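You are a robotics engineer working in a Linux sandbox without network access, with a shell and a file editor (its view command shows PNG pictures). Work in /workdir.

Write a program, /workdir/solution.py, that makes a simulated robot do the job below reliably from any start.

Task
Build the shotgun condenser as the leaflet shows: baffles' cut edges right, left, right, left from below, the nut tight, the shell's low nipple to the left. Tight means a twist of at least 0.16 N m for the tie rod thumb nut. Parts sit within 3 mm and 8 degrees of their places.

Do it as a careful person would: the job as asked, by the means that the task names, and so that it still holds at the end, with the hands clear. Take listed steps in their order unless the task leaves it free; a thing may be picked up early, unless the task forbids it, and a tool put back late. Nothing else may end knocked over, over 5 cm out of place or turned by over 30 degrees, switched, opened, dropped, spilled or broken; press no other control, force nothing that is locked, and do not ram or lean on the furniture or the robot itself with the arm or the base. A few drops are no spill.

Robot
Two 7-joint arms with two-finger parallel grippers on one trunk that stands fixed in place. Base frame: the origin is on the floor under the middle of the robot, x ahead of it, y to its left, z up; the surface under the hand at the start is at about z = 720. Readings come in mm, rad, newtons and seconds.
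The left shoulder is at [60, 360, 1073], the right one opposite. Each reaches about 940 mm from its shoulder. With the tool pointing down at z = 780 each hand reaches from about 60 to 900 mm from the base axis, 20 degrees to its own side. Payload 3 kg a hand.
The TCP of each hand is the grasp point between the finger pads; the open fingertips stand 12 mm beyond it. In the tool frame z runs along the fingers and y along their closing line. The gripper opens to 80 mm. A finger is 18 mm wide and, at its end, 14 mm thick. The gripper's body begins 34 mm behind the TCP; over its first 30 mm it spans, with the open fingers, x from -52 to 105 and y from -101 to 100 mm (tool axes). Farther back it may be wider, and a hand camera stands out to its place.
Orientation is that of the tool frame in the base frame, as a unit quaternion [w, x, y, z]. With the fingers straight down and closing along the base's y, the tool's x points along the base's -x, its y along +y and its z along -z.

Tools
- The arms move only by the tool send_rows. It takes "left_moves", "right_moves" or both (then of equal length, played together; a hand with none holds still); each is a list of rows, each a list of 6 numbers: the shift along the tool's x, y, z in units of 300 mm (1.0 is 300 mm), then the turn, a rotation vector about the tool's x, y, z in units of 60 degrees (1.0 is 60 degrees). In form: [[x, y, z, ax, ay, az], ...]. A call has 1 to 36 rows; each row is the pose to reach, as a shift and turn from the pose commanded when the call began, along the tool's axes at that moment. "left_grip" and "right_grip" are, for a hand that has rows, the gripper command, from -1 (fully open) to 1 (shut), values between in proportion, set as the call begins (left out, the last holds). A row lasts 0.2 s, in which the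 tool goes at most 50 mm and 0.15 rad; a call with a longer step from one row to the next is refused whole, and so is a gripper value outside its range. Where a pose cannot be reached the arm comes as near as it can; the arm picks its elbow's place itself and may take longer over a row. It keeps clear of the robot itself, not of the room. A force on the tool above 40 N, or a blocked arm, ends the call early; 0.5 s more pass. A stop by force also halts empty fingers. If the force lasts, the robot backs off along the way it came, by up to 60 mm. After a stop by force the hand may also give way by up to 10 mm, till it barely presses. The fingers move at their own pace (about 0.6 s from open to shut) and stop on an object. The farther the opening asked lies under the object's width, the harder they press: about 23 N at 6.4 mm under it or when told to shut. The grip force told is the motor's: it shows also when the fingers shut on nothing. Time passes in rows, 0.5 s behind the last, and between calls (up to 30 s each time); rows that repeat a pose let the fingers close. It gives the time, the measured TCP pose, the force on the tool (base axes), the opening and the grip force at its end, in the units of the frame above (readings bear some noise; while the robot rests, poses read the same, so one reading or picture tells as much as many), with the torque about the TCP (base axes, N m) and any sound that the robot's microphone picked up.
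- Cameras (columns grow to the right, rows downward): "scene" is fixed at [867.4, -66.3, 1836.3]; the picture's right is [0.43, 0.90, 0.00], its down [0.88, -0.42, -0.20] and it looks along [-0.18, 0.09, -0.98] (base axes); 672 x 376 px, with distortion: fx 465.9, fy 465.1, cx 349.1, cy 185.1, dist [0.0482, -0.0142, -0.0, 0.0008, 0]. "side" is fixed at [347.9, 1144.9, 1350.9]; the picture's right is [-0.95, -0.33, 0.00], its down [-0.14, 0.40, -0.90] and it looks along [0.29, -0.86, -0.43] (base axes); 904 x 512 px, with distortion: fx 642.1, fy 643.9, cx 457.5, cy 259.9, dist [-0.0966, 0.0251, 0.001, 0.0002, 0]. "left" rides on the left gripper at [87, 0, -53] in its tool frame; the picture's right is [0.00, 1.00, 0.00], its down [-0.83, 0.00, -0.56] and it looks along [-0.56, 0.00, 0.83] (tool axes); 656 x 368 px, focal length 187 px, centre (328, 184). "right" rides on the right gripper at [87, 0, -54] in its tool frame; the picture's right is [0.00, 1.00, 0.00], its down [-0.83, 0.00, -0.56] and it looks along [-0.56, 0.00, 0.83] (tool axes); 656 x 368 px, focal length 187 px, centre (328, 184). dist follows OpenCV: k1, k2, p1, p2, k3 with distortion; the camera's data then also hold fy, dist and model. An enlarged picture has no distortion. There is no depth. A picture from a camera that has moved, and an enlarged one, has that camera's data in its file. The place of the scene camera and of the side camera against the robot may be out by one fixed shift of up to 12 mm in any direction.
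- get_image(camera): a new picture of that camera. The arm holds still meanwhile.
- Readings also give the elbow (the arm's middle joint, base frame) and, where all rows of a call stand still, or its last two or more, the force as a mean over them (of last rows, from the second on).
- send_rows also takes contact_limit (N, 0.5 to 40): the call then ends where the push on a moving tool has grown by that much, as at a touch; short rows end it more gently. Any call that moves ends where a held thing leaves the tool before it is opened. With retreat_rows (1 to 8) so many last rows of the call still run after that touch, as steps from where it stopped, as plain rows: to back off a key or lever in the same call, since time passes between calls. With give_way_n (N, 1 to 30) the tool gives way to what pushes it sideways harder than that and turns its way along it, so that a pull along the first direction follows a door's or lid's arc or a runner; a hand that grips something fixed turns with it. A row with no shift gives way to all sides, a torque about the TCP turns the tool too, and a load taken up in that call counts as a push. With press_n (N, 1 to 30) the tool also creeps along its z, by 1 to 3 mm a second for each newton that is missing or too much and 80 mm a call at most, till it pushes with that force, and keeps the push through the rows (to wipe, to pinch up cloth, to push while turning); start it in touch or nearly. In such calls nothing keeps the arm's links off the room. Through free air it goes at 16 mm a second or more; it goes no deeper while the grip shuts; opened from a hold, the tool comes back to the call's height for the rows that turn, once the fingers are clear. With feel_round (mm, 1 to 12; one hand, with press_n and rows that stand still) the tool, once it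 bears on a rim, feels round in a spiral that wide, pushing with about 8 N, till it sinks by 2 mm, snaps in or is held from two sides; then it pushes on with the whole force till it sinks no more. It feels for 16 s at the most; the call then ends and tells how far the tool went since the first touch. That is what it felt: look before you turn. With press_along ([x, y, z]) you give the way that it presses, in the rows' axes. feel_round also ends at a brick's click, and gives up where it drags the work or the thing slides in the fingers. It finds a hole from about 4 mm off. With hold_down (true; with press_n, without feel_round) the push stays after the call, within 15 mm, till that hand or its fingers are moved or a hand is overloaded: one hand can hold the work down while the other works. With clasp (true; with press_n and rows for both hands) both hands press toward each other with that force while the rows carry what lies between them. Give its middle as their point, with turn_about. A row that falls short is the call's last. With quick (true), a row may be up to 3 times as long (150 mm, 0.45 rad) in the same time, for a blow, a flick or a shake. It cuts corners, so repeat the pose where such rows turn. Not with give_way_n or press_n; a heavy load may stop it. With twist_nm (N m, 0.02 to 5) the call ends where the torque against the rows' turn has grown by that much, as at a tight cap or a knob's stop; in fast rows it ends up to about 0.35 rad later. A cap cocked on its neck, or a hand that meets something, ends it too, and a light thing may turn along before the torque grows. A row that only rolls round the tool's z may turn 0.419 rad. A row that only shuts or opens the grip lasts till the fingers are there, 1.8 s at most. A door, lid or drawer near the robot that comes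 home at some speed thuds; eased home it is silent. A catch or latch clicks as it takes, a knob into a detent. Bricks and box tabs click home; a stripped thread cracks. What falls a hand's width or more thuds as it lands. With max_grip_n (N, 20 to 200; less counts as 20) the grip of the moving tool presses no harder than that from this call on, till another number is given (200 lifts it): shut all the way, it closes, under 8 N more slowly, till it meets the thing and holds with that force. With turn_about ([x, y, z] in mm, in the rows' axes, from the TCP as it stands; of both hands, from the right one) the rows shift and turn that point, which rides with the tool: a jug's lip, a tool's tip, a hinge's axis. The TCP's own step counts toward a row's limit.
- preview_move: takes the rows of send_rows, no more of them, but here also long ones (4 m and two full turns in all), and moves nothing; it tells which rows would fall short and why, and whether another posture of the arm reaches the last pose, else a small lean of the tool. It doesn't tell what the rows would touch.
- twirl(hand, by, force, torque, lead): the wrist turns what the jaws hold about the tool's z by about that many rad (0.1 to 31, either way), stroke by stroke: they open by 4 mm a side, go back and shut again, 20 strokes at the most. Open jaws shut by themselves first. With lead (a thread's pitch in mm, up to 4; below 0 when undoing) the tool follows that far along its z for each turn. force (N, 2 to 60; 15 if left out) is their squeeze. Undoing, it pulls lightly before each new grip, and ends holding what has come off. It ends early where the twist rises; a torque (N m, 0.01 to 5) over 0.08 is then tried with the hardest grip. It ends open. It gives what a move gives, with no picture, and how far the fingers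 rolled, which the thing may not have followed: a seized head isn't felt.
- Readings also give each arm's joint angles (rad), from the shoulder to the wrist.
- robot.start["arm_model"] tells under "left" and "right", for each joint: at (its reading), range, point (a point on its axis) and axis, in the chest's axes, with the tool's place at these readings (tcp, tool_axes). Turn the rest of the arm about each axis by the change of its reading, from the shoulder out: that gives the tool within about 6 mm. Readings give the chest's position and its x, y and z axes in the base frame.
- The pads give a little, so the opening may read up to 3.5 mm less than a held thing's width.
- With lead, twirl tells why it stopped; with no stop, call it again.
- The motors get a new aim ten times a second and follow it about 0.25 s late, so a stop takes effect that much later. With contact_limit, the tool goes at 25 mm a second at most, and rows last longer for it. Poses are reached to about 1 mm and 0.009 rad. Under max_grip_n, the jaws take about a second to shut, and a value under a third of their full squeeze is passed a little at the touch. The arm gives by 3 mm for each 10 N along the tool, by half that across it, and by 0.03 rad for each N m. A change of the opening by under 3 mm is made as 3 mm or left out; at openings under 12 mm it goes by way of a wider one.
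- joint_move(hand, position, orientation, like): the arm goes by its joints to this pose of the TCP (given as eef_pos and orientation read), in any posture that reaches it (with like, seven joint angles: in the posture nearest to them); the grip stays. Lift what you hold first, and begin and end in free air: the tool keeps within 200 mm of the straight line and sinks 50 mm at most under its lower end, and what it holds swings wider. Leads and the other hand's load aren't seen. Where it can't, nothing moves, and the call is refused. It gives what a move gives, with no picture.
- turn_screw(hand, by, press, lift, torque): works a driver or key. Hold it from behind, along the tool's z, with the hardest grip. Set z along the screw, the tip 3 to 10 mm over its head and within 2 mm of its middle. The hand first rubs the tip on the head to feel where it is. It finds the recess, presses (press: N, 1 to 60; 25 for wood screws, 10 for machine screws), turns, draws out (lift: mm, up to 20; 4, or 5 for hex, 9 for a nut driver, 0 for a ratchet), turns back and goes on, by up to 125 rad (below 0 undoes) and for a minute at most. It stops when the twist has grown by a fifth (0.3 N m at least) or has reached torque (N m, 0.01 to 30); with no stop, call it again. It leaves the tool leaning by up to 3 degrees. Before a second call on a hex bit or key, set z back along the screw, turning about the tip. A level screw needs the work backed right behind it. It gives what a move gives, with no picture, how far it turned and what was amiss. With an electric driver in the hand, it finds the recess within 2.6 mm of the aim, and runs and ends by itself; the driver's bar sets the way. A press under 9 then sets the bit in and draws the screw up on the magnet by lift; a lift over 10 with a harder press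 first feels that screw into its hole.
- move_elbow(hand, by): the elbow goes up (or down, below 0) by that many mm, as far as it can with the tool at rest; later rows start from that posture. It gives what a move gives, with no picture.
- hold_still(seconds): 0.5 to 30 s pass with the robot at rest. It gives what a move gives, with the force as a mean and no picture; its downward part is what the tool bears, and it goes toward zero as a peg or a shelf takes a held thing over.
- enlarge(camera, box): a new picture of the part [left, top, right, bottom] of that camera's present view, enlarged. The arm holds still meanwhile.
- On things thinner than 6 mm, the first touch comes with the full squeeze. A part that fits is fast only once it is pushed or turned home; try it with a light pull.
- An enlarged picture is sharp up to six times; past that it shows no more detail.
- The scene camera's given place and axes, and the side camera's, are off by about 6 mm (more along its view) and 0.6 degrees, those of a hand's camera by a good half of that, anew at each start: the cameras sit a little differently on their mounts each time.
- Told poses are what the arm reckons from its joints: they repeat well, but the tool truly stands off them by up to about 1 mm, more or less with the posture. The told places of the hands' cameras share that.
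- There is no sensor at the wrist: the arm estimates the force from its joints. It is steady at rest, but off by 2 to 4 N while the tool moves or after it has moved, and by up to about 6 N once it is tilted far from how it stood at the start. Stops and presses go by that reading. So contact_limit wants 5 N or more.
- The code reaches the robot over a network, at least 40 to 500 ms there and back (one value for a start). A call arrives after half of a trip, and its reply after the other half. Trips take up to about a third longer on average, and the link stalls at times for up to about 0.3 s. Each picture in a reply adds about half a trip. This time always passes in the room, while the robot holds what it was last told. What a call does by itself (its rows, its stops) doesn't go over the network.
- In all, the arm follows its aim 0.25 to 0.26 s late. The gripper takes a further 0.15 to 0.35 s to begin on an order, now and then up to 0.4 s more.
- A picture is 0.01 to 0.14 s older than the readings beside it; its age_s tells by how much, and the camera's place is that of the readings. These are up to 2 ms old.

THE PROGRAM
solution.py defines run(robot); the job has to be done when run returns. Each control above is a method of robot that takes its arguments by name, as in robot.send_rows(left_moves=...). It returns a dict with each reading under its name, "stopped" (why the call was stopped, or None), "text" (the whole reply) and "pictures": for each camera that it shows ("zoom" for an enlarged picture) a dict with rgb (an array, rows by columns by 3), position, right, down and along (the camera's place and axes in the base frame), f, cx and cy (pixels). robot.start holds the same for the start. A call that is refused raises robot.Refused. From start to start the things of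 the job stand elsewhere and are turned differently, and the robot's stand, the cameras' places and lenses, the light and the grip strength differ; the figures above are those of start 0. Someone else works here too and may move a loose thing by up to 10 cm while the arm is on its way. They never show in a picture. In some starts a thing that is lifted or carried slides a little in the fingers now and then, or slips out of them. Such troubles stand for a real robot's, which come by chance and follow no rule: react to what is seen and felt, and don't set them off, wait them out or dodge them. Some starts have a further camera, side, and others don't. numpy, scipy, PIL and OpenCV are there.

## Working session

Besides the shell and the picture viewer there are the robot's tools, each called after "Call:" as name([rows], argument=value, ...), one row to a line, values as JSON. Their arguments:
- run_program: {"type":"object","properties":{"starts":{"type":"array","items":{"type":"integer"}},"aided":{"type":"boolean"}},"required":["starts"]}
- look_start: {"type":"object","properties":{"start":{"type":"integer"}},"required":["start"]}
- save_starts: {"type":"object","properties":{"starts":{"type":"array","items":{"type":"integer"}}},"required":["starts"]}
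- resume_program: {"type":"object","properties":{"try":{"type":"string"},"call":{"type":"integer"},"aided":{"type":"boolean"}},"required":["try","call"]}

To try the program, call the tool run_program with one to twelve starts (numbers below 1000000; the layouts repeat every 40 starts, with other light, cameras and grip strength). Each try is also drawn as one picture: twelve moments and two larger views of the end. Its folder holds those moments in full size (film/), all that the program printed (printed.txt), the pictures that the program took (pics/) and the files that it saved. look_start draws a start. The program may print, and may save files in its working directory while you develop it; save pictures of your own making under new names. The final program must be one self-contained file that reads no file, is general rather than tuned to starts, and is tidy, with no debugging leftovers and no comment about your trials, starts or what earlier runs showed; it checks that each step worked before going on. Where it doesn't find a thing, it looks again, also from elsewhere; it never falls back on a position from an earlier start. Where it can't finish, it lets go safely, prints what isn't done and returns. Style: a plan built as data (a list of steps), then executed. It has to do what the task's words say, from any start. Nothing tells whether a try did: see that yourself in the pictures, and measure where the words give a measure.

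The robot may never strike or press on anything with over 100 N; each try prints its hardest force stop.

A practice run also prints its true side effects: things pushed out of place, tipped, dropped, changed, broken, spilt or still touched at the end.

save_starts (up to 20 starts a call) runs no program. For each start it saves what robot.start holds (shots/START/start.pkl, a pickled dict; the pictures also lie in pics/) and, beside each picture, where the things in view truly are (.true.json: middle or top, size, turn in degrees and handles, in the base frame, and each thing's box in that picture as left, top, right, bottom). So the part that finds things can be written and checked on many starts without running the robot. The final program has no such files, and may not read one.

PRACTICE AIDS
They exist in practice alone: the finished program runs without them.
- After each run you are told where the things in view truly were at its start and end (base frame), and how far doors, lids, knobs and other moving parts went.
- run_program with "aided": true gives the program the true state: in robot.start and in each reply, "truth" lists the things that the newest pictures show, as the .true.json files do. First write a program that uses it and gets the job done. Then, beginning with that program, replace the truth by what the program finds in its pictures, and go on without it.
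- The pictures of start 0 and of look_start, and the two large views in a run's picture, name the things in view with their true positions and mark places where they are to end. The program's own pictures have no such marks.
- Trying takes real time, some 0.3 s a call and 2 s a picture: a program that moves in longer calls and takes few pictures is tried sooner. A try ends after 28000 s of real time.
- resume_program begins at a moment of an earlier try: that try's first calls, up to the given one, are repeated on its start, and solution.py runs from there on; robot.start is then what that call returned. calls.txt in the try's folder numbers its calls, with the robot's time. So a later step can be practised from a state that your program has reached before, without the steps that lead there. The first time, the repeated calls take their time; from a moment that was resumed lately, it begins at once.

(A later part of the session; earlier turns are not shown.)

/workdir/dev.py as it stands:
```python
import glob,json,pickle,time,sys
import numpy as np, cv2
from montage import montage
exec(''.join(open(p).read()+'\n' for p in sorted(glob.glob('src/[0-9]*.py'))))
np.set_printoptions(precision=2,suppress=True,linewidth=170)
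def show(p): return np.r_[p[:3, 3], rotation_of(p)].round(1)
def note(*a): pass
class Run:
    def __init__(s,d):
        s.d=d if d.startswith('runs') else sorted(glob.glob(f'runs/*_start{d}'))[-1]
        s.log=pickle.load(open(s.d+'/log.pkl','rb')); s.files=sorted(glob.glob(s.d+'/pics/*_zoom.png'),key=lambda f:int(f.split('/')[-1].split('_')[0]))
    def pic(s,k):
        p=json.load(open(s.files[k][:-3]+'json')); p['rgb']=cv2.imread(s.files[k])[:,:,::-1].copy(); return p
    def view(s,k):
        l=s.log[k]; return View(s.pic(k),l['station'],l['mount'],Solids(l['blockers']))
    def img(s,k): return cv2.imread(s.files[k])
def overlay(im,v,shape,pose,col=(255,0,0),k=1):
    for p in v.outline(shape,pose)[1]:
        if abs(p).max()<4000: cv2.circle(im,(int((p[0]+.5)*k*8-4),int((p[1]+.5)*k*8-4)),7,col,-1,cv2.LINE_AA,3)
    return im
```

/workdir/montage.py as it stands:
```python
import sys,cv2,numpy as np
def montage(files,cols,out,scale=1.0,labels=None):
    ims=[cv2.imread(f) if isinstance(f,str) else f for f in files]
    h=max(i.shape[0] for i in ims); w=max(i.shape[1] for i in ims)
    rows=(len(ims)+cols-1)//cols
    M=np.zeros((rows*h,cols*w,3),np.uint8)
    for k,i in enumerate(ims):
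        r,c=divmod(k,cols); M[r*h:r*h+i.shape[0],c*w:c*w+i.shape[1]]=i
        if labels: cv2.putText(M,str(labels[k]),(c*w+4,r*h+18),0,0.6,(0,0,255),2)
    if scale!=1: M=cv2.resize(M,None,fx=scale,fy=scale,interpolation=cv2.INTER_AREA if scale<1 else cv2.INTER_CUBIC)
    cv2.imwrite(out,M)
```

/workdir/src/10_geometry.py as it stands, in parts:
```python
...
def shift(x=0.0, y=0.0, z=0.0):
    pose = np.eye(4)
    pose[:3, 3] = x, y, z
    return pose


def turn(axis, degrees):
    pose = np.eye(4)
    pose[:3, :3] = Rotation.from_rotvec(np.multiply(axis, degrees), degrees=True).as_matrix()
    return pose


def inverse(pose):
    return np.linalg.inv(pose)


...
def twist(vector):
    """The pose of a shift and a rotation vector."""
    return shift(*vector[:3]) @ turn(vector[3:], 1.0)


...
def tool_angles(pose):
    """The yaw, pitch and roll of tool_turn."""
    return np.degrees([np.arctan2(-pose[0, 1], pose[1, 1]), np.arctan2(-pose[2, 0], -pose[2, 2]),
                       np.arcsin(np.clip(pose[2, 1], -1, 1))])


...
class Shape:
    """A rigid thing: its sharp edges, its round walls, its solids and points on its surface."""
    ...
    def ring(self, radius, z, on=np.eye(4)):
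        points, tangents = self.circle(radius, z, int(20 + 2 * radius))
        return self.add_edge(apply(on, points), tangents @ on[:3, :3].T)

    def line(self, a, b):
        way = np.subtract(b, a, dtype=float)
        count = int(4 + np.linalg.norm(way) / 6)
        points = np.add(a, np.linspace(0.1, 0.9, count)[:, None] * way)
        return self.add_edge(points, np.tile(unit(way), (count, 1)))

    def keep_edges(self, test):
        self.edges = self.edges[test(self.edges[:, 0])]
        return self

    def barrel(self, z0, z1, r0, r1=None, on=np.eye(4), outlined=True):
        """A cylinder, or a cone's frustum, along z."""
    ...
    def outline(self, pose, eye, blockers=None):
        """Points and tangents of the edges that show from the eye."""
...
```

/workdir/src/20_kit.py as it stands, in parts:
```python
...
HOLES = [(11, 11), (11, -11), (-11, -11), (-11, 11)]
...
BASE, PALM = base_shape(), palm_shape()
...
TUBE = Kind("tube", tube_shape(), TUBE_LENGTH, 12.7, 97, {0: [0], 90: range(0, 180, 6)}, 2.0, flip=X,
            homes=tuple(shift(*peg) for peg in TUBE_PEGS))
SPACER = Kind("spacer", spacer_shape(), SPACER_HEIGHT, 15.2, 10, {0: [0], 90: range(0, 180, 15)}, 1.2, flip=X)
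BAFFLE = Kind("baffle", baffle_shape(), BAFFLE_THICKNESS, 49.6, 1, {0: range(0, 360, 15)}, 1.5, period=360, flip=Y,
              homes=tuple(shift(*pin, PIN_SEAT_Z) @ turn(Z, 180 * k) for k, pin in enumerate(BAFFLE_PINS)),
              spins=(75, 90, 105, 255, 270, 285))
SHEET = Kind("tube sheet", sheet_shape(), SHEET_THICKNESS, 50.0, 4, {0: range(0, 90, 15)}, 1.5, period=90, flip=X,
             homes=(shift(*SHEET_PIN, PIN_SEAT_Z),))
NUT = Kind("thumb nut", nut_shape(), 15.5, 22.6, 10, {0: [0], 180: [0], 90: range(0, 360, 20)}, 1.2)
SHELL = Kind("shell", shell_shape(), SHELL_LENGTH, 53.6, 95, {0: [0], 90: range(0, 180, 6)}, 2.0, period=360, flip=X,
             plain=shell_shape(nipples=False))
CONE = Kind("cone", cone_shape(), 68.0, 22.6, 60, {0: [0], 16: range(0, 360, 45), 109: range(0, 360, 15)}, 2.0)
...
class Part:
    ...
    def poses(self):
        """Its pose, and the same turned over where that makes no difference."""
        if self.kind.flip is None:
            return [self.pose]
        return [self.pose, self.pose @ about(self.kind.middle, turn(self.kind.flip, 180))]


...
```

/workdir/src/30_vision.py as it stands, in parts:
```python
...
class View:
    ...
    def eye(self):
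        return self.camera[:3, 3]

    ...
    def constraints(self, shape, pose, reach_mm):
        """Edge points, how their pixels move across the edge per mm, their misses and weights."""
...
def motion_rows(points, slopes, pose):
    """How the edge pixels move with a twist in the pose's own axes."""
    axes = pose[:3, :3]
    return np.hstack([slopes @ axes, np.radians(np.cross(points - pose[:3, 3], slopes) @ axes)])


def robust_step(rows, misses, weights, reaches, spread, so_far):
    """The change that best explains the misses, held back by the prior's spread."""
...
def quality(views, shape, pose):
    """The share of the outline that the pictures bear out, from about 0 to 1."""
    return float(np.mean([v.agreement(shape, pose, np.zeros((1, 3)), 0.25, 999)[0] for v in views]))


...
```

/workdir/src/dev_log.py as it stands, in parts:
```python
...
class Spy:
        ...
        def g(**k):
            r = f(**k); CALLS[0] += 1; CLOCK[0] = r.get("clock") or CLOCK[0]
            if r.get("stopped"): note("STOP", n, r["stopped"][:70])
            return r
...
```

```bash
cd /workdir; cut -c1-190 runs/010_start2/notes.txt | head -150
```

```text
   0.0 c0 p-1 STEP look over the right side
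   4.0 c3 p0 base 0.7 [587.5 10.0 732.0 0.0 0.0 0.0]
  19.1 c11 p4 calibrated right [584.7 5.2 732.4 -0.0 0.0 0.0] [-1.4 -5.5 3.9 -0.3 0.0 -0.1] 0.82
  22.6 c13 p5 confirm tube sheet 0.97 [-60.0 -190.0 12.0 0.0 0.0 0.0] -> [-59.3 -189.8 11.9 -0.0 0.0 0.1]
  24.4 c16 p7 leads shell [0] [(0.83, [66, -220, 52]), (0.8, [64, -220, 52]), (0.48, [-133, -277, 52]), (0.48, [-133, -277, 52]), (0.48, [-133, -277, 52]), (0.45, [72, -218, 52]), (0.43, [-1
  24.4 c17 p8 confirm shell 0.77 [66.3 -219.6 -0.0 -0.0 0.0 0.0] -> [65.3 -219.8 -0.1 -0.0 0.0 0.0]
  28.7 c20 p10 leads cone [0] [(0.98, [-129, -269, 34]), (0.98, [-129, -269, 34])]
  28.7 c21 p11 confirm cone 0.97 [-129.4 -269.1 0.0 0.0 -0.0 0.0] -> [-129.3 -268.8 0.0 0.0 -0.0 -0.0]
  33.6 c28 p17 leads thumb nut [0] [(0.92, [-129, -346, 7]), (0.91, [-129, -346, 8]), (0.48, [-129, -348, 8])]
  33.6 c29 p18 confirm thumb nut 0.84 [-129.0 -345.7 -1.1 0.4 -1.1 -0.0] -> [-128.9 -345.4 0.1 0.4 -1.1 -0.0]
  33.6 c29 p18 STEP look over the left side
  57.6 c38 p22 calibrated left [585.2 5.2 731.0 0.0 0.1 -0.2] [0.6 2.4 -0.1 -0.1 -0.1 -0.2] 0.84
  60.8 c40 p23 confirm tube 0.8 [80.0 180.0 0.0 0.0 0.0 0.0] -> [80.2 180.4 -0.0 0.0 -0.0 0.0]
  60.8 c41 p24 confirm tube 0.76 [80.0 240.0 0.0 0.0 0.0 0.0] -> [80.2 240.5 -0.0 0.0 -0.0 0.0]
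  60.8 c42 p25 confirm tube 0.83 [80.0 300.0 0.0 0.0 0.0 0.0] -> [79.8 300.6 -0.0 -0.0 -0.0 0.0]
  60.8 c43 p26 confirm tube 0.79 [80.0 360.0 0.0 0.0 0.0 0.0] -> [79.8 360.8 -0.1 0.0 -0.0 0.0]
  65.0 c45 p27 confirm baffle 0.98 [0.0 135.0 12.0 0.0 0.0 0.0] -> [0.0 135.2 12.0 -0.0 -0.0 0.1]
  65.0 c46 p28 confirm baffle 0.98 [0.0 215.0 12.0 0.0 0.0 180.0] -> [-0.1 215.4 12.0 0.0 0.0 -179.9]
  65.0 c47 p29 confirm baffle 0.94 [0.0 295.0 12.0 0.0 0.0 -0.0] -> [-0.3 295.3 12.1 0.0 -0.0 0.1]
  65.0 c48 p30 confirm baffle 0.94 [0.0 375.0 12.0 0.0 0.0 180.0] -> [-0.4 375.5 12.1 0.0 0.0 -179.9]
  69.1 c53 p34 leads spacer [0] [(0.96, [-104, 251, 7]), (0.95, [-91, 197, 7]), (0.95, [-91, 197, 7]), (0.91, [-10, 177, 7]), (0.9, [-114, 409, 7]), (0.71, [97, 412, 7]), (0.66, [11, 284, 8]
  69.1 c54 p35 confirm spacer 0.88 [-104.1 251.0 -0.0 0.0 0.0 -0.0] -> [-104.1 251.5 -0.0 0.0 -0.0 -0.0]
  69.1 c55 p36 confirm spacer 0.95 [-91.3 196.9 -0.0 -0.0 -0.0 0.0] -> [-93.1 197.2 -2.8 0.7 8.9 0.2]
  69.1 c56 p37 confirm spacer 0.91 [-10.0 177.3 -0.0 0.0 -0.0 -0.0] -> [-10.0 177.2 -0.0 -0.0 -0.0 -0.0]
  69.1 c57 p38 confirm spacer 0.83 [-113.5 409.0 -0.0 0.0 -0.0 0.0] -> [-112.8 408.6 -1.1 -3.8 -2.1 0.0]
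  69.1 c58 p39 confirm spacer 0.73 [97.4 411.8 -0.0 0.0 0.0 0.0] -> [97.5 411.9 -0.0 0.0 0.0 -0.0]
  69.1 c58 p39 STEP tube 1
  69.1 c58 p39 choose 2.53 left [79.8 360.8 -0.1 0.0 -0.0 0.0] pick [0.00 0.00 0.00] hold [0.0 0.0 101.0 0.0 180.0 0.0] drop [30.00 -0.00 0.00] 33.5 True 24.7
  80.9 c60 p40 confirm tube 0.72 [79.8 360.8 -0.1 0.0 -0.0 0.0] -> [78.4 360.3 -0.0 0.0 -0.0 0.0]
  85.9 c62 p40 gap 11.9
  90.2 c64 p41 held 0.91 [-8.0 -0.1 4.9 0.4 2.2 -0.2] gap 11.9
  90.2 c64 p41 assembly 0.73 [0.01 -0.12 0.40] [-0.02 -0.06 -0.13]
  96.1 c66 p42 held 0.9 [0.9 0.2 -0.6 -0.2 -0.3 0.2] gap 11.9
  96.1 c66 p42 assembly 0.68 [-0.01 -0.13 -0.09] [-0.01 -0.02 0.02]
  96.1 c66 p42 miss [-0.51 -0.66 -109.70] [0.23 0.30 0.17]
  99.0 c68 p43 held 0.82 [0.8 0.4 -0.8 -0.0 0.0 0.0] gap 11.9
  99.0 c68 p43 assembly 0.66 [0.15 -0.09 -0.03] [0.02 -0.04 -0.00]
  99.0 c68 p43 miss [-0.01 -0.98 -0.74] [-0.01 -0.03 -0.02]
 101.3 c70 p44 held 0.85 [1.1 -0.6 -1.0 0.0 -0.2 -0.0] gap 11.9
 101.3 c70 p44 assembly 0.63 [0.07 0.04 -0.21] [0.02 -0.03 -0.01]
 105.7 c72 p45 held 0.9 [1.3 0.8 -0.1 -0.0 -0.9 0.0] gap 11.9
 105.7 c72 p45 assembly 0.62 [0.10 0.01 -0.21] [-0.03 -0.01 -0.00]
 105.7 c72 p45 miss [-0.78 0.35 -109.41] [0.91 0.02 0.02]
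 108.7 c74 p46 held 0.82 [0.5 -0.5 -0.6 -0.1 -0.4 0.0] gap 11.9
 108.7 c74 p46 assembly 0.57 [0.02 -0.27 -0.01] [0.01 -0.04 0.08]
 108.7 c74 p46 miss [0.31 0.02 -0.37] [0.44 0.05 0.11]
 112.8 c75 p46 lowered -2.5 [-0.5, -1.5, 0.5]
 112.8 c76 p47 held 0.83 [0.3 -0.0 -1.0 -0.1 0.0 0.0] gap 11.9
 112.8 c76 p47 assembly 0.57 [0.11 -0.04 -0.02] [0.01 -0.05 0.08]
 112.8 c76 p47 before release [0.10 0.17 -1.48] 0.11
 117.3 c79 p48 assembly 0.62 [0.01 -0.15 0.04] [-0.01 -0.04 0.03]
 117.3 c79 p48 seat 0.83 0.82 [-0.1 0.0 -1.1 -0.0 0.6 0.0]
 117.3 c79 p48 STEP tube 2
 117.3 c79 p48 choose 1.07 left [80.2 180.4 -0.0 0.0 -0.0 0.0] pick [-15.00 0.00 0.00] hold [0.0 0.0 101.0 23.5 178.5 0.0] drop [-60.00 -0.00 0.00] 33.5 True 24.7
 123.0 c81 p49 confirm tube 0.79 [80.2 180.4 -0.0 0.0 -0.0 0.0] -> [78.7 180.5 -2.4 0.5 1.6 0.0]
 123.0 c81 p49 choose 1.51 left [78.7 180.5 -2.4 0.5 1.6 0.0] pick [-15.00 -1.64 0.05] hold [0.0 0.0 101.0 23.5 178.5 0.0] drop [-60.00 -0.00 0.00] 33.5 True 24.7
 128.8 c83 p49 gap 11.8
 133.1 c85 p50 held 0.9 [-0.2 0.6 -0.1 0.3 -1.1 0.0] gap 11.8
 133.1 c85 p50 assembly 0.67 [0.20 0.15 0.24] [-0.00 -0.04 0.07]
 133.1 c85 p50 miss [-0.96 2.08 -108.92] [1.15 0.25 0.08]
 136.0 c87 p51 held 0.75 [-0.3 -0.4 0.1 -0.0 0.2 -0.0] gap 11.8
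 136.0 c87 p51 assembly 0.67 [0.22 0.02 -0.35] [0.03 0.00 -0.02]
 136.0 c87 p51 miss [0.30 -0.10 -0.46] [-0.19 -0.03 -0.11]
 140.1 c88 p51 lowered -2.5 [0.0, -1.2, 1.6]
 140.1 c89 p52 held 0.73 [-0.6 -0.4 -1.0 -0.1 -1.2 -0.0] gap 11.8
 140.1 c89 p52 assembly 0.68 [0.32 -0.36 -0.28] [-0.01 -0.01 0.05]
 140.1 c89 p52 before release [1.16 -2.12 -1.51] 1.2
 144.4 c92 p53 assembly 0.36 [0.35 -0.40 -0.49] [-0.06 -0.06 0.09]
 144.4 c92 p53 seat 0.89 0.79 [0.0 -0.0 0.4 -0.1 -0.3 0.0]
 144.4 c92 p53 STEP tube 3
 144.4 c92 p53 choose 2.79 left [80.2 240.5 -0.0 0.0 -0.0 0.0] pick [-15.00 0.00 0.00] hold [0.0 0.0 101.0 23.5 178.5 0.0] drop [30.00 -0.00 0.00] 33.5 True 24.7
 148.5 c94 p54 confirm tube 0.82 [80.2 240.5 -0.0 0.0 -0.0 0.0] -> [78.5 240.6 -2.7 0.5 1.6 0.0]
 148.5 c94 p54 choose 3.23 left [78.5 240.6 -2.7 0.5 1.6 0.0] pick [-15.00 -1.69 0.04] hold [0.0 0.0 101.0 23.5 178.5 0.0] drop [30.00 -0.00 0.00] 33.5 True 24.7
 153.8 c96 p54 gap 11.8
 159.1 c98 p55 held 0.77 [-1.2 0.3 -0.8 0.2 -0.6 -0.0] gap 11.8
 159.1 c98 p55 assembly 0.75 [0.09 -0.10 0.40] [-0.03 -0.06 0.00]
 159.1 c98 p55 miss [-1.84 -1.23 -109.42] [-0.20 0.54 -0.00]
 161.9 c100 p56 held 0.78 [-0.3 -0.3 -0.3 -0.2 -0.4 -0.0] gap 11.8
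 161.9 c100 p56 assembly 0.68 [0.11 0.03 -0.07] [-0.06 0.02 -0.08]
 161.9 c100 p56 miss [-0.93 -0.53 -0.81] [-0.46 0.35 -0.13]
 164.3 c102 p57 held 0.77 [0.1 0.7 0.2 0.3 -0.1 0.1] gap 11.8
 164.3 c102 p57 assembly 0.68 [-0.08 0.26 -0.02] [-0.06 0.01 -0.05]
 164.3 c102 p57 miss [-0.09 0.04 0.24] [0.21 0.22 0.13]
 168.3 c103 p57 lowered -2.5 [-0.9, 0.1, 2.2]
 168.3 c104 p58 held 0.84 [0.3 -0.7 -1.4 -0.2 0.4 -0.1] gap 11.8
 168.3 c104 p58 assembly 0.59 [0.03 0.11 0.08] [-0.06 0.02 -0.05]
 168.3 c104 p58 before release [-0.78 -0.61 -1.24] 0.43
 172.6 c107 p59 assembly 0.64 [-0.09 0.09 -0.30] [-0.07 0.06 -0.03]
 172.6 c107 p59 seat 0.7 0.76 [-0.1 -0.1 -0.5 -0.0 -0.2 0.0]
 172.6 c107 p59 STEP tube 4
 172.6 c107 p59 choose 5.16 left [79.8 300.6 -0.0 -0.0 -0.0 0.0] pick [0.00 0.00 -0.00] hold [-3.0 0.0 101.0 0.0 180.0 0.0] drop [-45.00 -0.00 0.00] 33.5 True 24.7
 177.7 c109 p60 confirm tube 0.83 [79.8 300.6 -0.0 -0.0 -0.0 0.0] -> [78.2 300.3 -2.6 0.0 1.7 -0.0]
 177.7 c109 p60 choose 5.61 left [78.2 300.3 -2.6 0.0 1.7 -0.0] pick [-0.00 -1.69 0.04] hold [-3.0 0.0 101.0 0.0 180.0 0.0] drop [-45.00 -0.00 0.00] 33.5 True 24.7
 183.5 c111 p60 gap 12.0
 187.8 c113 p61 held 0.89 [-4.0 0.3 1.4 0.0 0.4 -0.2] gap 12.0
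 187.8 c113 p61 assembly 0.76 [0.05 0.17 0.21] [0.01 -0.04 -0.00]
 189.8 c115 p62 held 0.86 [0.3 -0.1 -0.2 0.1 -0.3 -0.0] gap 12.0
 189.8 c115 p62 assembly 0.74 [0.06 0.14 0.11] [0.01 -0.03 0.05]
 189.8 c115 p62 miss [-0.01 0.45 -109.09] [0.28 0.14 0.05]
 192.8 c117 p63 held 0.87 [0.7 0.3 -0.3 0.1 0.2 -0.0] gap 12.0
 192.8 c117 p63 assembly 0.71 [0.14 0.20 -0.24] [0.05 -0.01 0.17]
 192.8 c117 p63 miss [0.65 -0.73 -0.60] [-0.01 -0.14 0.11]
 195.1 c119 p64 held 0.84 [1.2 0.2 -1.6 0.1 -0.6 -0.0] gap 12.0
 195.1 c119 p64 assembly 0.7 [0.41 -0.01 -0.20] [0.05 -0.01 0.19]
 197.7 c121 p65 held 0.84 [1.0 -0.7 0.2 -0.2 -0.3 -0.0] gap 12.0
 197.7 c121 p65 assembly 0.77 [-0.06 0.15 0.14] [0.02 -0.05 0.01]
 197.7 c121 p65 miss [0.51 0.17 -108.65] [0.13 0.31 -0.00]
 200.6 c123 p66 held 0.82 [-0.3 -0.1 -0.6 -0.1 -0.3 -0.0] gap 12.0
 200.6 c123 p66 assembly 0.68 [0.26 -0.27 -0.18] [0.05 -0.02 0.16]
 200.6 c123 p66 miss [-0.47 0.09 -0.91] [0.17 0.35 0.12]
 204.7 c124 p66 lowered -2.5 [0.6, -0.8, 2.7]
 204.7 c125 p67 held 0.83 [0.0 0.0 -1.0 -0.1 0.2 -0.0] gap 12.0
 204.7 c125 p67 assembly 0.58 [0.08 -0.11 -0.31] [0.04 -0.00 0.18]
 204.7 c125 p67 before release [0.08 0.25 -1.37] 0.22
 208.9 c128 p68 assembly 0.64 [0.38 -0.24 -0.51] [-0.04 -0.11 0.15]
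 208.9 c128 p68 seat 0.71 0.78 [0.0 0.1 0.0 -0.0 -0.1 -0.0]
 208.9 c128 p68 STEP spacer 1
 208.9 c128 p68 choose -6.8 left [-10.0 177.2 -0.0 -0.0 -0.0 -0.0] pick [-90.00 0.00 0.00] hold [0.0 0.0 17.0 127.3 127.3 0.0] drop [0.00 -0.00 0.00] 140.0 True 27.2
 215.1 c130 p69 confirm spacer 0.79 [-10.0 177.2 -0.0 -0.0 -0.0 -0.0] -> [-10.3 172.1 -5.5 -0.4 -0.1 0.0]
 215.1 c130 p69 choose 13.22 left [-10.3 172.1 -5.5 -0.4 -0.1 0.0] pick [-75.00 0.44 -0.00] hold [0.0 0.0 19.5 109.6 142.8 0.0] drop [0.00 -0.00 0.00] 140.0 True 27.2
 225.1 c132 p70 confirm spacer 0.85 [-10.3 172.1 -5.5 -0.4 -0.1 0.0] -> [-9.3 172.7 -5.2 -0.3 0.1 0.0]
 230.0 c134 p70 gap 14.6
 235.1 c136 p71 held 0.63 [-5.9 -0.1 2.0 -0.2 -2.9 0.1] gap 14.6
 235.1 c136 p71 assembly 0.66 [0.07 -0.25 0.11] [0.00 0.06 0.03]
 237.1 c138 p72 held 0.66 [0.2 0.4 -0.6 -0.1 -0.1 -0.1] gap 14.6
 237.1 c138 p72 assembly 0.68 [0.10 0.06 0.36] [0.02 0.05 0.00]
 237.1 c138 p72 miss [0.20 -0.36 -6.30] [-0.09 0.17 -0.08]
 240.6 c139 p72 lowered -0.0 [-1.3, -1.2, 0.8]
 240.6 c140 p73 held 0.61 [0.5 -0.2 -0.2 -0.0 0.6 -0.0] gap 14.6
 240.6 c140 p73 assembly 0.59 [0.09 -0.19 0.02] [0.01 0.07 0.02]
 240.6 c140 p73 before release [-0.71 0.06 0.54] 0.56
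 244.7 c143 p74 assembly 0.59 [0.27 0.18 -0.37] [0.00 -0.21 -0.01]
 244.7 c143 p74 seat 0.15 0.03 [-0.1 0.1 77.6 -0.0 -0.4 0.0]
 244.7 c143 p74 STEP baffle 1, cut edge right
 244.7 c143 p74 choose 4.05 left [-0.1 215.4 12.0 0.0 0.0 -179.9] pick [-74.92 0.00 0.00] hold [0.0 0.0 5.0 142.8 -109.6 0.0] drop [-75.00 -0.00 0.00] 125.0 True 61.6
 250.1 c145 p75 confirm baffle 0.81 [-0.1 215.4 12.0 0.0 0.0 -179.9] -> [-0.5 214.9 12.4 0.0 -0.0 -180.0]
 255.6 c147 p75 gap 48.6
 260.0 c149 p76 held 0.64 [0.4 0.9 -0.6 -0.5 -0.1 -0.1] gap 48.6
 260.0 c149 p76 assembly 0.62 [0.05 -0.20 -0.05] [0.02 -0.02 -0.07]
 260.0 c149 p76 miss [-0.78 -0.85 -13.62] [0.04 0.45 -0.13]
 262.4 c151 p77 held 0.64 [0.9 -0.2 -0.7 0.0 0.2 -0.2] gap 48.6
 262.4 c151 p77 assembly 0.63 [0.18 0.03 -0.33] [-0.04 -0.02 -0.12]
 262.4 c151 p77 miss [0.50 -0.60 -0.96] [-0.28 -0.08 -0.28]
 266.5 c152 p77 lowered -0.0 [-0.6, -2.1, 0.1]
 266.5 c153 p78 held 0.56 [-0.1 -0.2 0.1 -0.1 -0.1 0.2] gap 48.6
 266.5 c153 p78 assembly 0.62 [0.07 0.05 -0.26] [0.01 -0.00 -0.10]
 266.5 c153 p78 before release [-0.00 -0.17 -0.21] 0.22
 272.0 c156 p79 assembly 0.62 [0.05 -0.10 -0.35] [-0.11 -0.04 -0.17]
 272.0 c156 p79 seat 0.21 0.06 [0.1 -0.1 -3.2 0.1 0.3 -1.2]
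 272.0 c156 p79 STEP spacer 2
```

```bash
cd /workdir; cat > ov.py <<'E'
from dev import *
KINDS={k.name:k for k in (TUBE,SPACER,BAFFLE,SHEET,NUT,SHELL,CONE)}
def sheet(r,ks,cols=2,k=1.25,crop=None,draw=True):
    ims=[]
    for i in ks:
        v=r.view(i); im=cv2.resize(r.img(i),None,fx=k,fy=k,interpolation=cv2.INTER_CUBIC); e=r.log[i]['extra']
        if draw and 'held' in e: overlay(im,v,KINDS[e['held'][0]].shape,e['held'][1],(0,0,255),k)
        if draw and 'assembly' in e:
            v.blockers=None; overlay(im,v,BASE,e['assembly'],(255,0,0),k)
        if crop: im=im[:,int(crop[0]*k):int(crop[1]*k)]
        ims.append(im)
    montage(ims,cols,'v/a.png',labels=[f"{i} {r.log[i]['tag']}" for i in ks])
if __name__=='__main__':
    a=sys.argv; sheet(Run(a[1]),eval(a[2]),int(a[3]) if len(a)>3 else 2,float(a[4]) if len(a)>4 else 1.25,eval(a[5]) if len(a)>5 else None, len(a)<7)
E
python3 ov.py 2 "[40,41,43,47,69,71,73,74,77]" 3 1.5 "(150,506)"
```

```text
(no output)
```

View /workdir/v/a.png

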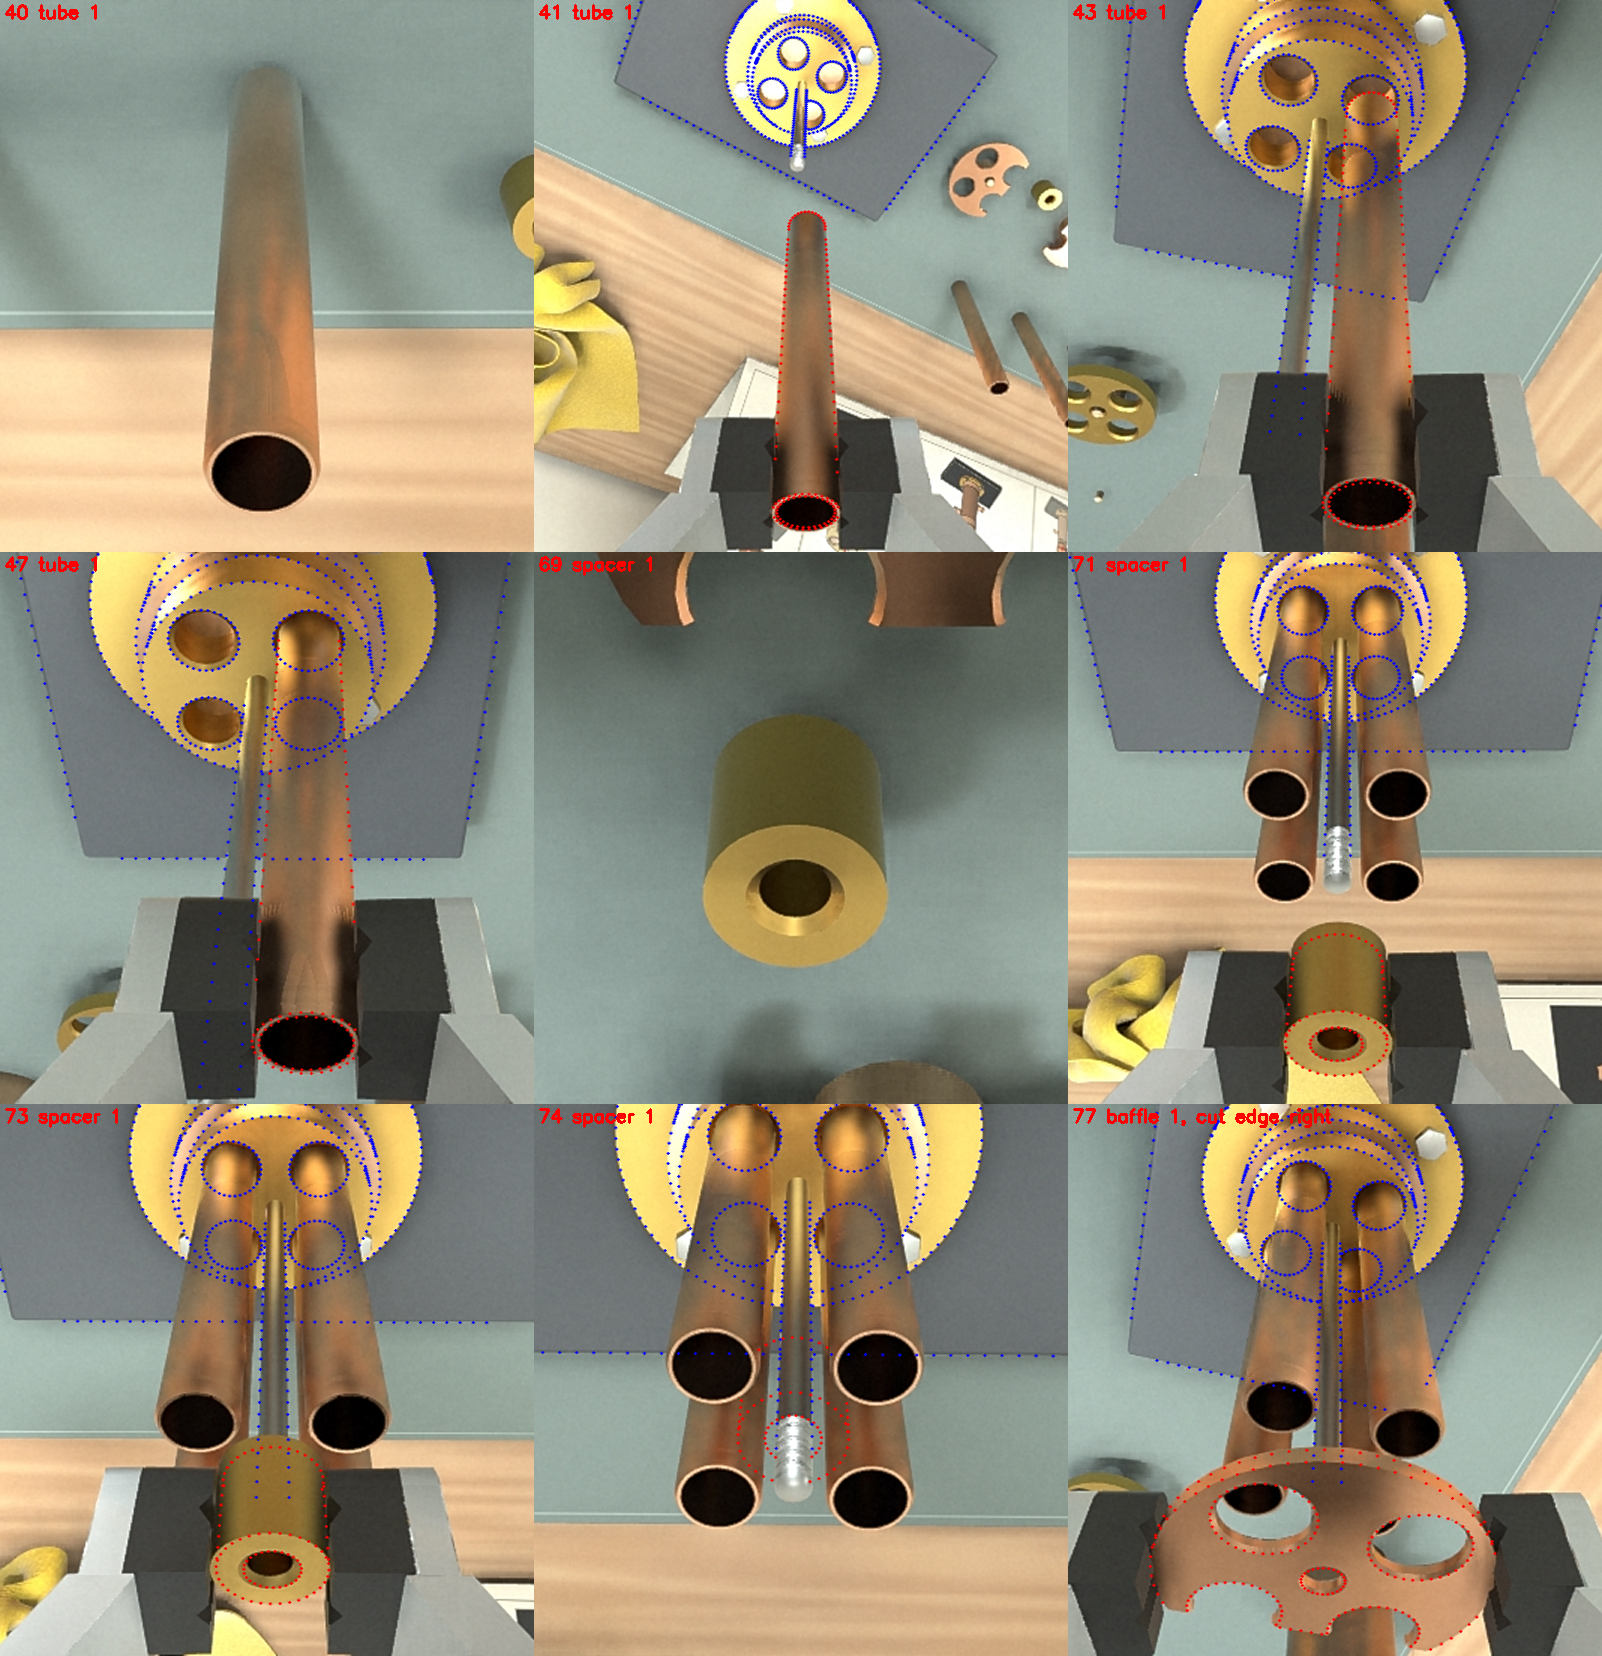

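```bash
cd /workdir; cat > dims.py <<'E'
from dev import *
def dimfit(make,x0,sig,groups,reaches=(1.5,1.0,0.6,0.4,0.3,0.25),view_sig=0.3,verbose=True):
    """groups: list of (views,pose,pose spread); make(x)->Shape. Fits dims, poses and per-view shifts."""
    x=np.array(x0,float); sig=np.array(sig,float); n=len(x); poses=[g[1].copy() for g in groups]
    nv=sum(len(g[0]) for g in groups); N=n+6*len(groups)+3*nv
    spread=np.r_[sig,np.concatenate([np.array(g[2],float) for g in groups]),np.full(3*nv,view_sig)]; total=np.zeros(N)
    for reach in reaches:
        S=make(x); Sd=[make(x+1e-3*np.eye(n)[k]) if sig[k]>0 else None for k in range(n)]; B=[]; iv=0
        for ig,(views,_,_) in enumerate(groups):
            for v in views:
                pts,sl,mi,w,re=v.constraints(S,poses[ig],reach); R=np.zeros((len(pts),N))
                for k in range(n):
                    if Sd[k] is None or not len(pts): continue
                    q=Sd[k].outline(poses[ig],v.eye,v.blockers)[0]; d=q[None]-pts[:,None]; j=np.linalg.norm(d,axis=2).argmin(1); d=d[np.arange(len(pts)),j]/1e-3
                    d[np.linalg.norm(d,axis=1)>3]=0; R[:,k]=(d*sl).sum(1)
                R[:,n+6*ig:n+6*ig+6]=motion_rows(pts,sl,poses[ig]); o=n+6*len(groups)+3*iv; R[:,o:o+3]=-sl; iv+=1
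                B.append((R,mi,w*8,re))
        A=list(map(np.concatenate,zip(*B))); st=robust_step(*A,spread,total); total+=st; x+=st[:n]; iv=0
        for ig,(views,_,_) in enumerate(groups):
            poses[ig]=poses[ig]@twist(st[n+6*ig:n+6*ig+6])
            for v in views: o=n+6*len(groups)+3*iv; v.camera=shift(*st[o:o+3])@v.camera; iv+=1
    H=(A[0].T*A[2]/4)@A[0]+np.diag(1/np.maximum(spread,1e-4)**2); sd=np.sqrt(np.diag(np.linalg.inv(H)))[:n]
    if verbose: print('dims',x.round(3).tolist(),'sd',sd.round(2).tolist(),'q',np.round([quality(g[0],make(x),p) for g,p in zip(groups,poses)],2).tolist())
    return x,poses
E
python3 - <<'E'
from dims import *
r=Run('2')
def sp(x):
    s=Shape().barrel(0,x[1],x[0])
    for z in (0,x[1]): s.ring(x[0],z).ring(x[2],z)
    return s.ring(x[3],x[1]-x[4])
def V(r,ks):
    out=[r.view(k) for k in ks]
    for v in out: v.blockers=None
    return out
x,p=dimfit(sp,[7.15,15,3.8,2.8,1],[.5,.5,.5,.5,.5],[(V(r,[37,69,70]),shift(-10,177.2,0),[2,2,1,0,0,0])]); print(show(p[0]))
def tb(x): return Shape().barrel(0,x[1],x[0]).ring(x[0],0).ring(x[0],x[1]).ring(x[2],x[1])
x,p=dimfit(tb,[6.35,103,5.55],[.3,1,.3],[(V(r,ks),shift(80,y,0),[2,2,0.5,0.2,0.2,0]) for ks,y in(([26,40],360.5),([23,49],180.4),([24,54],240.5),([25,60],300.5))]); print([show(q) for q in p])
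def bf(x):
    s=Shape().barrel(0,x[1],x[0],outlined=False).ring(x[0],0).ring(x[0],x[1]).ring(x[2],x[1])
    for h in HOLES: s.ring(x[3],x[1],shift(*np.sign(h)*x[4]))
    s.keep_edges(lambda p:p[:,1]<12.5); return s.line((-3.5,x[5],x[1]),(3.5,x[5],x[1]))
x,p=dimfit(bf,[24.8,2,3.2,7.2,11,13.5],[.5,.3,.5,.5,.3,1],[(V(r,[28,75]),shift(0,215,12)@turn(Z,180),[2,2,1,0.3,0.3,2])]); print([show(q) for q in p])
E
sed -n '151,400p' runs/010_start2/notes.txt | grep -E "choose|confirm|STEP|MISHAP" | cut -c1-150 | head -20; echo; grep -E "STEP|MISHAP|STOP|lowered|before|seat|held" runs/010_start3/notes.txt | cut -c1-130 | head -50
```

```text
dims [7.202, 14.88, 3.848, 2.8, 1.0] sd [0.02, 0.06, 0.02, 0.5, 0.5] q [0.88]
[-10.4 177.2   0.4  -0.   -0.    0. ]
dims [6.315, 102.418, 5.321] sd [0.01, 0.14, 0.01] q [0.76, 0.75, 0.77, 0.8]
[array([ 79.4, 360.4,   0.4,   0. ,  -0.1,   0. ]), array([ 80. , 180.3,   0.3,   0. ,  -0.1,  -0. ]), array([ 79.9, 240.3,   0.2,  -0. ,  -0.1,   0. ]), array([ 79.6, 300.4,   0.3,  -0. ,  -0.1,   0. ])]
dims [24.881, 2.483, 3.527, 7.265, 10.995, 13.569] sd [0.05, 0.05, 0.02, 0.02, 0.02, 0.06] q [0.91]
[array([  -0.4,  215. ,   12. ,    0.2,    0.2, -179.9])]
 272.0 c156 p79 choose 5.41 left [-104.1 251.5 -0.0 0.0 -0.0 -0.0] pick [-15.00 0.00 0.00] hold [0.0 0.0 17.0 23.5 178.5 0.0] drop [0.00 -0.00 0.00] 1
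 278.6 c158 p80 confirm spacer 0.94 [-104.1 251.5 -0.0 0.0 -0.0 -0.0] -> [-100.5 249.5 -5.5 -0.1 -0.4 -0.0]
 278.6 c158 p80 choose 25.95 left [-100.5 249.5 -5.5 -0.1 -0.4 -0.0] pick [-15.00 0.42 0.05] hold [0.0 0.0 19.5 23.5 178.5 0.0] drop [0.00 -0.00 0.00]
 298.3 c165 p82 MISHAP the part met something on its way down
 312.3 c176 p86 MISHAP the part met something on its way down
 322.4 c183 p88 MISHAP the part met something on its way down
 332.4 c190 p90 MISHAP the part met something on its way down
 342.4 c197 p92 MISHAP the part met something on its way down
 355.1 c206 p95 MISHAP the part met something on its way down

   0.0 c0 p-1 STEP look over the right side
  32.1 c29 p18 STEP look over the left side
  64.8 c58 p39 STEP tube 1
  85.7 c64 p41 held 0.87 [-0.6 0.2 -0.1 0.2 -1.1 0.0] gap 11.9
  88.5 c66 p42 held 0.82 [-3.8 0.1 2.6 -0.2 4.8 0.1] gap 11.9
  95.4 c68 p43 held 0.8 [0.3 -0.6 -0.9 0.3 -1.7 -0.4] gap 11.9
  98.3 c70 p44 held 0.75 [0.7 0.1 -0.6 -0.2 -0.7 0.1] gap 11.9
 100.5 c72 p45 held 0.79 [1.2 0.5 -0.2 -0.0 -1.9 0.0] gap 11.9
 107.4 c74 p46 held 0.9 [1.0 -0.6 0.1 0.1 -0.2 0.0] gap 11.9
 110.3 c76 p47 held 0.78 [0.3 0.4 0.0 -0.0 -0.3 -0.0] gap 11.9
 113.6 c77 p47 STOP send_rows stopped in row 8 (left hand): the force on the tool changed by as much
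 113.6 c77 p47 lowered 8.9 [-0.6, -0.5, 1.0]
 113.6 c77 p47 MISHAP the part met something on its way down
 118.2 c81 p48 held 0.87 [-0.6 0.7 -0.5 -0.1 0.4 -0.1] gap 11.9
 121.0 c83 p49 held 0.76 [-0.0 -0.4 0.2 0.0 0.0 0.0] gap 11.9
 124.7 c84 p49 STOP send_rows stopped in row 9 (left hand): the force on the tool changed by as much
 124.7 c84 p49 lowered 9.52 [0.2, -1.9, 1.0]
 124.7 c84 p49 MISHAP the part met something on its way down
 129.4 c88 p50 held 0.9 [0.5 -0.1 0.1 -0.2 0.1 -0.0] gap 11.9
 132.1 c90 p51 held 0.83 [-0.7 1.1 0.7 0.1 2.7 -0.2] gap 11.9
 134.3 c92 p52 held 0.75 [-0.0 -0.8 -0.3 0.1 -0.7 -0.1] gap 11.9
 136.4 c94 p53 held 0.87 [4.8 0.3 -3.0 0.3 0.9 -0.1] gap 11.9
 140.3 c96 p54 held 0.9 [-4.6 -0.0 2.7 -0.5 -2.7 0.2] gap 11.9
 143.5 c98 p55 held 0.89 [0.2 0.0 -0.5 -0.2 -0.2 -0.0] gap 11.9
 146.3 c100 p56 held 0.73 [0.4 0.2 -0.1 0.1 -0.0 0.0] gap 11.9
 150.2 c101 p56 lowered -2.5 [0.9, 0.9, 0.5]
 150.2 c102 p57 held 0.5 [0.2 -0.1 0.0 -0.1 -1.1 -0.0] gap 11.9
 150.2 c102 p57 before release [1.59 1.05 -2.37] 1.14
 154.2 c105 p58 seat 0.81 0.69 [0.0 0.1 -0.3 0.1 -0.3 -0.0]
 154.2 c105 p58 STEP tube 2
 167.8 c111 p60 held 0.82 [-1.5 -0.5 -0.4 0.0 -1.2 -0.0] gap 11.9
 170.6 c113 p61 held 0.77 [-0.6 0.2 0.3 -0.2 0.2 -0.1] gap 11.9
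 174.0 c114 p61 STOP send_rows stopped in row 8 (left hand): the force on the tool changed by as much
 174.0 c114 p61 lowered 9.63 [-1.4, -1.2, 1.0]
 174.0 c114 p61 MISHAP the part met something on its way down
 178.5 c118 p62 held 0.86 [-0.6 -0.2 -0.4 0.4 0.8 0.1] gap 11.9
 181.2 c120 p63 held 0.71 [-0.3 0.2 -0.0 -0.0 0.1 -0.0] gap 11.9
 184.6 c121 p63 STOP send_rows stopped in row 8 (left hand): the force on the tool changed by as much
 184.6 c121 p63 lowered 9.82 [0.2, -1.1, 1.2]
 184.6 c121 p63 MISHAP the part met something on its way down
 189.0 c125 p64 held 0.84 [0.2 0.1 0.6 -0.1 -0.0 -0.0] gap 11.9
 191.7 c127 p65 held 0.75 [-0.2 0.1 -0.1 -0.1 0.0 -0.0] gap 11.9
 195.3 c128 p65 STOP send_rows stopped in row 9 (left hand): the force on the tool changed by as much
 195.3 c128 p65 lowered 8.65 [-1.3, -1.2, -0.6]
 195.3 c128 p65 MISHAP the part met something on its way down
 199.9 c132 p66 held 0.87 [0.3 0.4 -0.0 0.1 0.9 0.0] gap 11.9
 202.7 c134 p67 held 0.76 [-0.5 -0.4 -0.6 0.2 0.3 -0.0] gap 11.9
 206.1 c135 p67 STOP send_rows stopped in row 8 (left hand): the force on the tool changed by as much
 206.1 c135 p67 lowered 9.58 [-1.1, -0.1, 0.7]
 206.1 c135 p67 MISHAP the part met something on its way down
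```

```bash
cd /workdir; python3 - <<'E'
from dev import *
r=Run('3'); st=pickle.load(open(r.d+'/states.pkl','rb')); C=list(st.values())[-1]['hands']['left']['camera_in_tool']
prev=None
for k in range(40,68):
    l=r.log[k]; v=r.view(k); T=v.told@inverse(C); A=l['pose']
    print(k,'aim',A[:3,3].round(1),tool_angles(A).round(1),'err',(T[:3,3]-A[:3,3]).round(2),(tool_angles(T)-tool_angles(A)).round(2), 'age',r.pic(k)['age_s'])
E
python3 ov.py 3 "[41,42,47,49,61,63]" 3 1.5 "(150,506)"
```

```text
40 aim [ 80.3 300.4 146. ] [-15.   0.   0.] err [ 0.16  0.14 -0.18] [0.21 0.06 0.31] age 0.019
41 aim [ 11.  11. 266.] [30.  0. -0.] err [-0.64  0.41 -0.35] [ 0.1   0.06 -0.16] age 0.014
42 aim [ 10.7  10.5 157.2] [29.8 -1.1  0.1] err [-1.3   0.21 -0.1 ] [ 0.22  0.19 -0.06] age 0.044
43 aim [ 10.7  15.5 268.3] [-90.    3.7   0. ] err [ 0.01 -0.74 -0.33] [ 0.27 -0.16 -0.19] age 0.025
44 aim [ 11.7  15.2 158.3] [-90.3   1.9   0.4] err [ 0.21 -1.19 -0.24] [ 0.13 -0.16  0.01] age 0.023
45 aim [ 11.3  14.4 157.5] [-90.1   1.2   0.2] err [ 0.7  -1.23 -0.87] [-0.03 -0.19 -0.03] age 0.02
46 aim [  9.1   9.6 266.5] [30.  -0.7  0. ] err [-0.55 -0.18 -0.38] [-0.18  0.13 -0.09] age 0.037
47 aim [ 10.   10.5 157.9] [29.8 -0.8  0.1] err [-0.66  0.21 -0.63] [-0.04  0.28 -0.14] age 0.044
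48 aim [  9.1   9.6 266.6] [30.  -0.7  0. ] err [ 0.1   1.52 -0.61] [ 0.32 -0.37  0.02] age 0.046
49 aim [  8.9   8.6 157.3] [29.8 -0.2 -0.2] err [ 0.08  0.98 -0.57] [ 0.24 -0.11  0.  ] age 0.023
50 aim [  9.1   9.6 266.2] [30.  -0.7  0. ] err [-0.57  0.54 -0.52] [ 0.01 -0.09 -0.11] age 0.027
51 aim [  9.8  10.  157.8] [29.8 -0.5 -0.2] err [-1.31  1.33 -0.39] [ 0.16 -0.22 -0.03] age 0.034
52 aim [  9.5   9.  157.6] [29.6  2.2 -0.1] err [-0.92  0.61 -0.14] [ 0.35 -0.09 -0.23] age 0.028
53 aim [  9.    9.6 157.4] [29.5  1.5 -0. ] err [-1.83  0.67  0.26] [ 0.46  0.14 -0.23] age 0.032
54 aim [ 14.1  10.9 263.8] [15.   2.4  0.3] err [-0.88  1.07 -0.32] [ 0.51  0.08 -0.09] age 0.029
55 aim [ 10.1   9.5 266.5] [30.  -0.4 -0.2] err [-0.95  0.98 -0.14] [0.05 0.06 0.2 ] age 0.023
56 aim [ 10.3   9.6 157.3] [29.8 -0.5 -0.5] err [-1.29  0.96 -0.1 ] [ 0.21  0.14 -0.02] age 0.026
57 aim [ 10.7  10.  134. ] [29.9 -0.6 -0.4] err [-1.16  0.9  -0.17] [ 0.12 -0.02  0.13] age 0.02
58 aim [ 10.7  10.  179. ] [29.9 -0.6 -0.4] err [-1.28  1.41 -0.38] [ 0.12 -0.03  0.11] age 0.034
59 aim [ 80.4 240.3 146. ] [-15.   0.   0.] err [-1.43  0.81 -0.23] [ 0.37  0.01 -0.1 ] age 0.032
60 aim [ 11. -11. 266.] [-60.   0.   0.] err [ 0.28 -0.45 -0.97] [-0.04 -0.46 -0.17] age 0.013
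61 aim [ 11.   -9.4 156.6] [-60.   -1.2   0.1] err [ 0.37 -0.05 -0.83] [-0.04 -0.22 -0.03] age 0.017
62 aim [ 11. -11. 266.] [-60.   0.   0.] err [ 0.27 -0.23 -0.23] [-0.03 -0.15 -0.24] age 0.028
63 aim [ 11.2 -10.7 156.8] [-59.8   0.8   0.4] err [ 0.51 -0.31 -0.16] [-0.23 -0.07 -0.08] age 0.045
64 aim [ 11.  -11.  265.6] [-60.   0.   0.] err [ 0.37  0.12 -0.64] [-0.05  0.16 -0.01] age 0.016
65 aim [ 11.4 -11.5 157.6] [-60.   -0.   -0.1] err [ 0.54 -0.14 -0.64] [-0.05  0.16  0.07] age 0.04
66 aim [ 11.  -11.  266.1] [-60.   0.   0.] err [ 0.4   0.86 -0.34] [-0.02  0.15 -0.01] age 0.041
67 aim [ 11.1 -11.5 156.9] [-59.9   0.9   0.2] err [0.48 0.04 0.15] [-0.09 -0.26 -0.3 ] age 0.042
```

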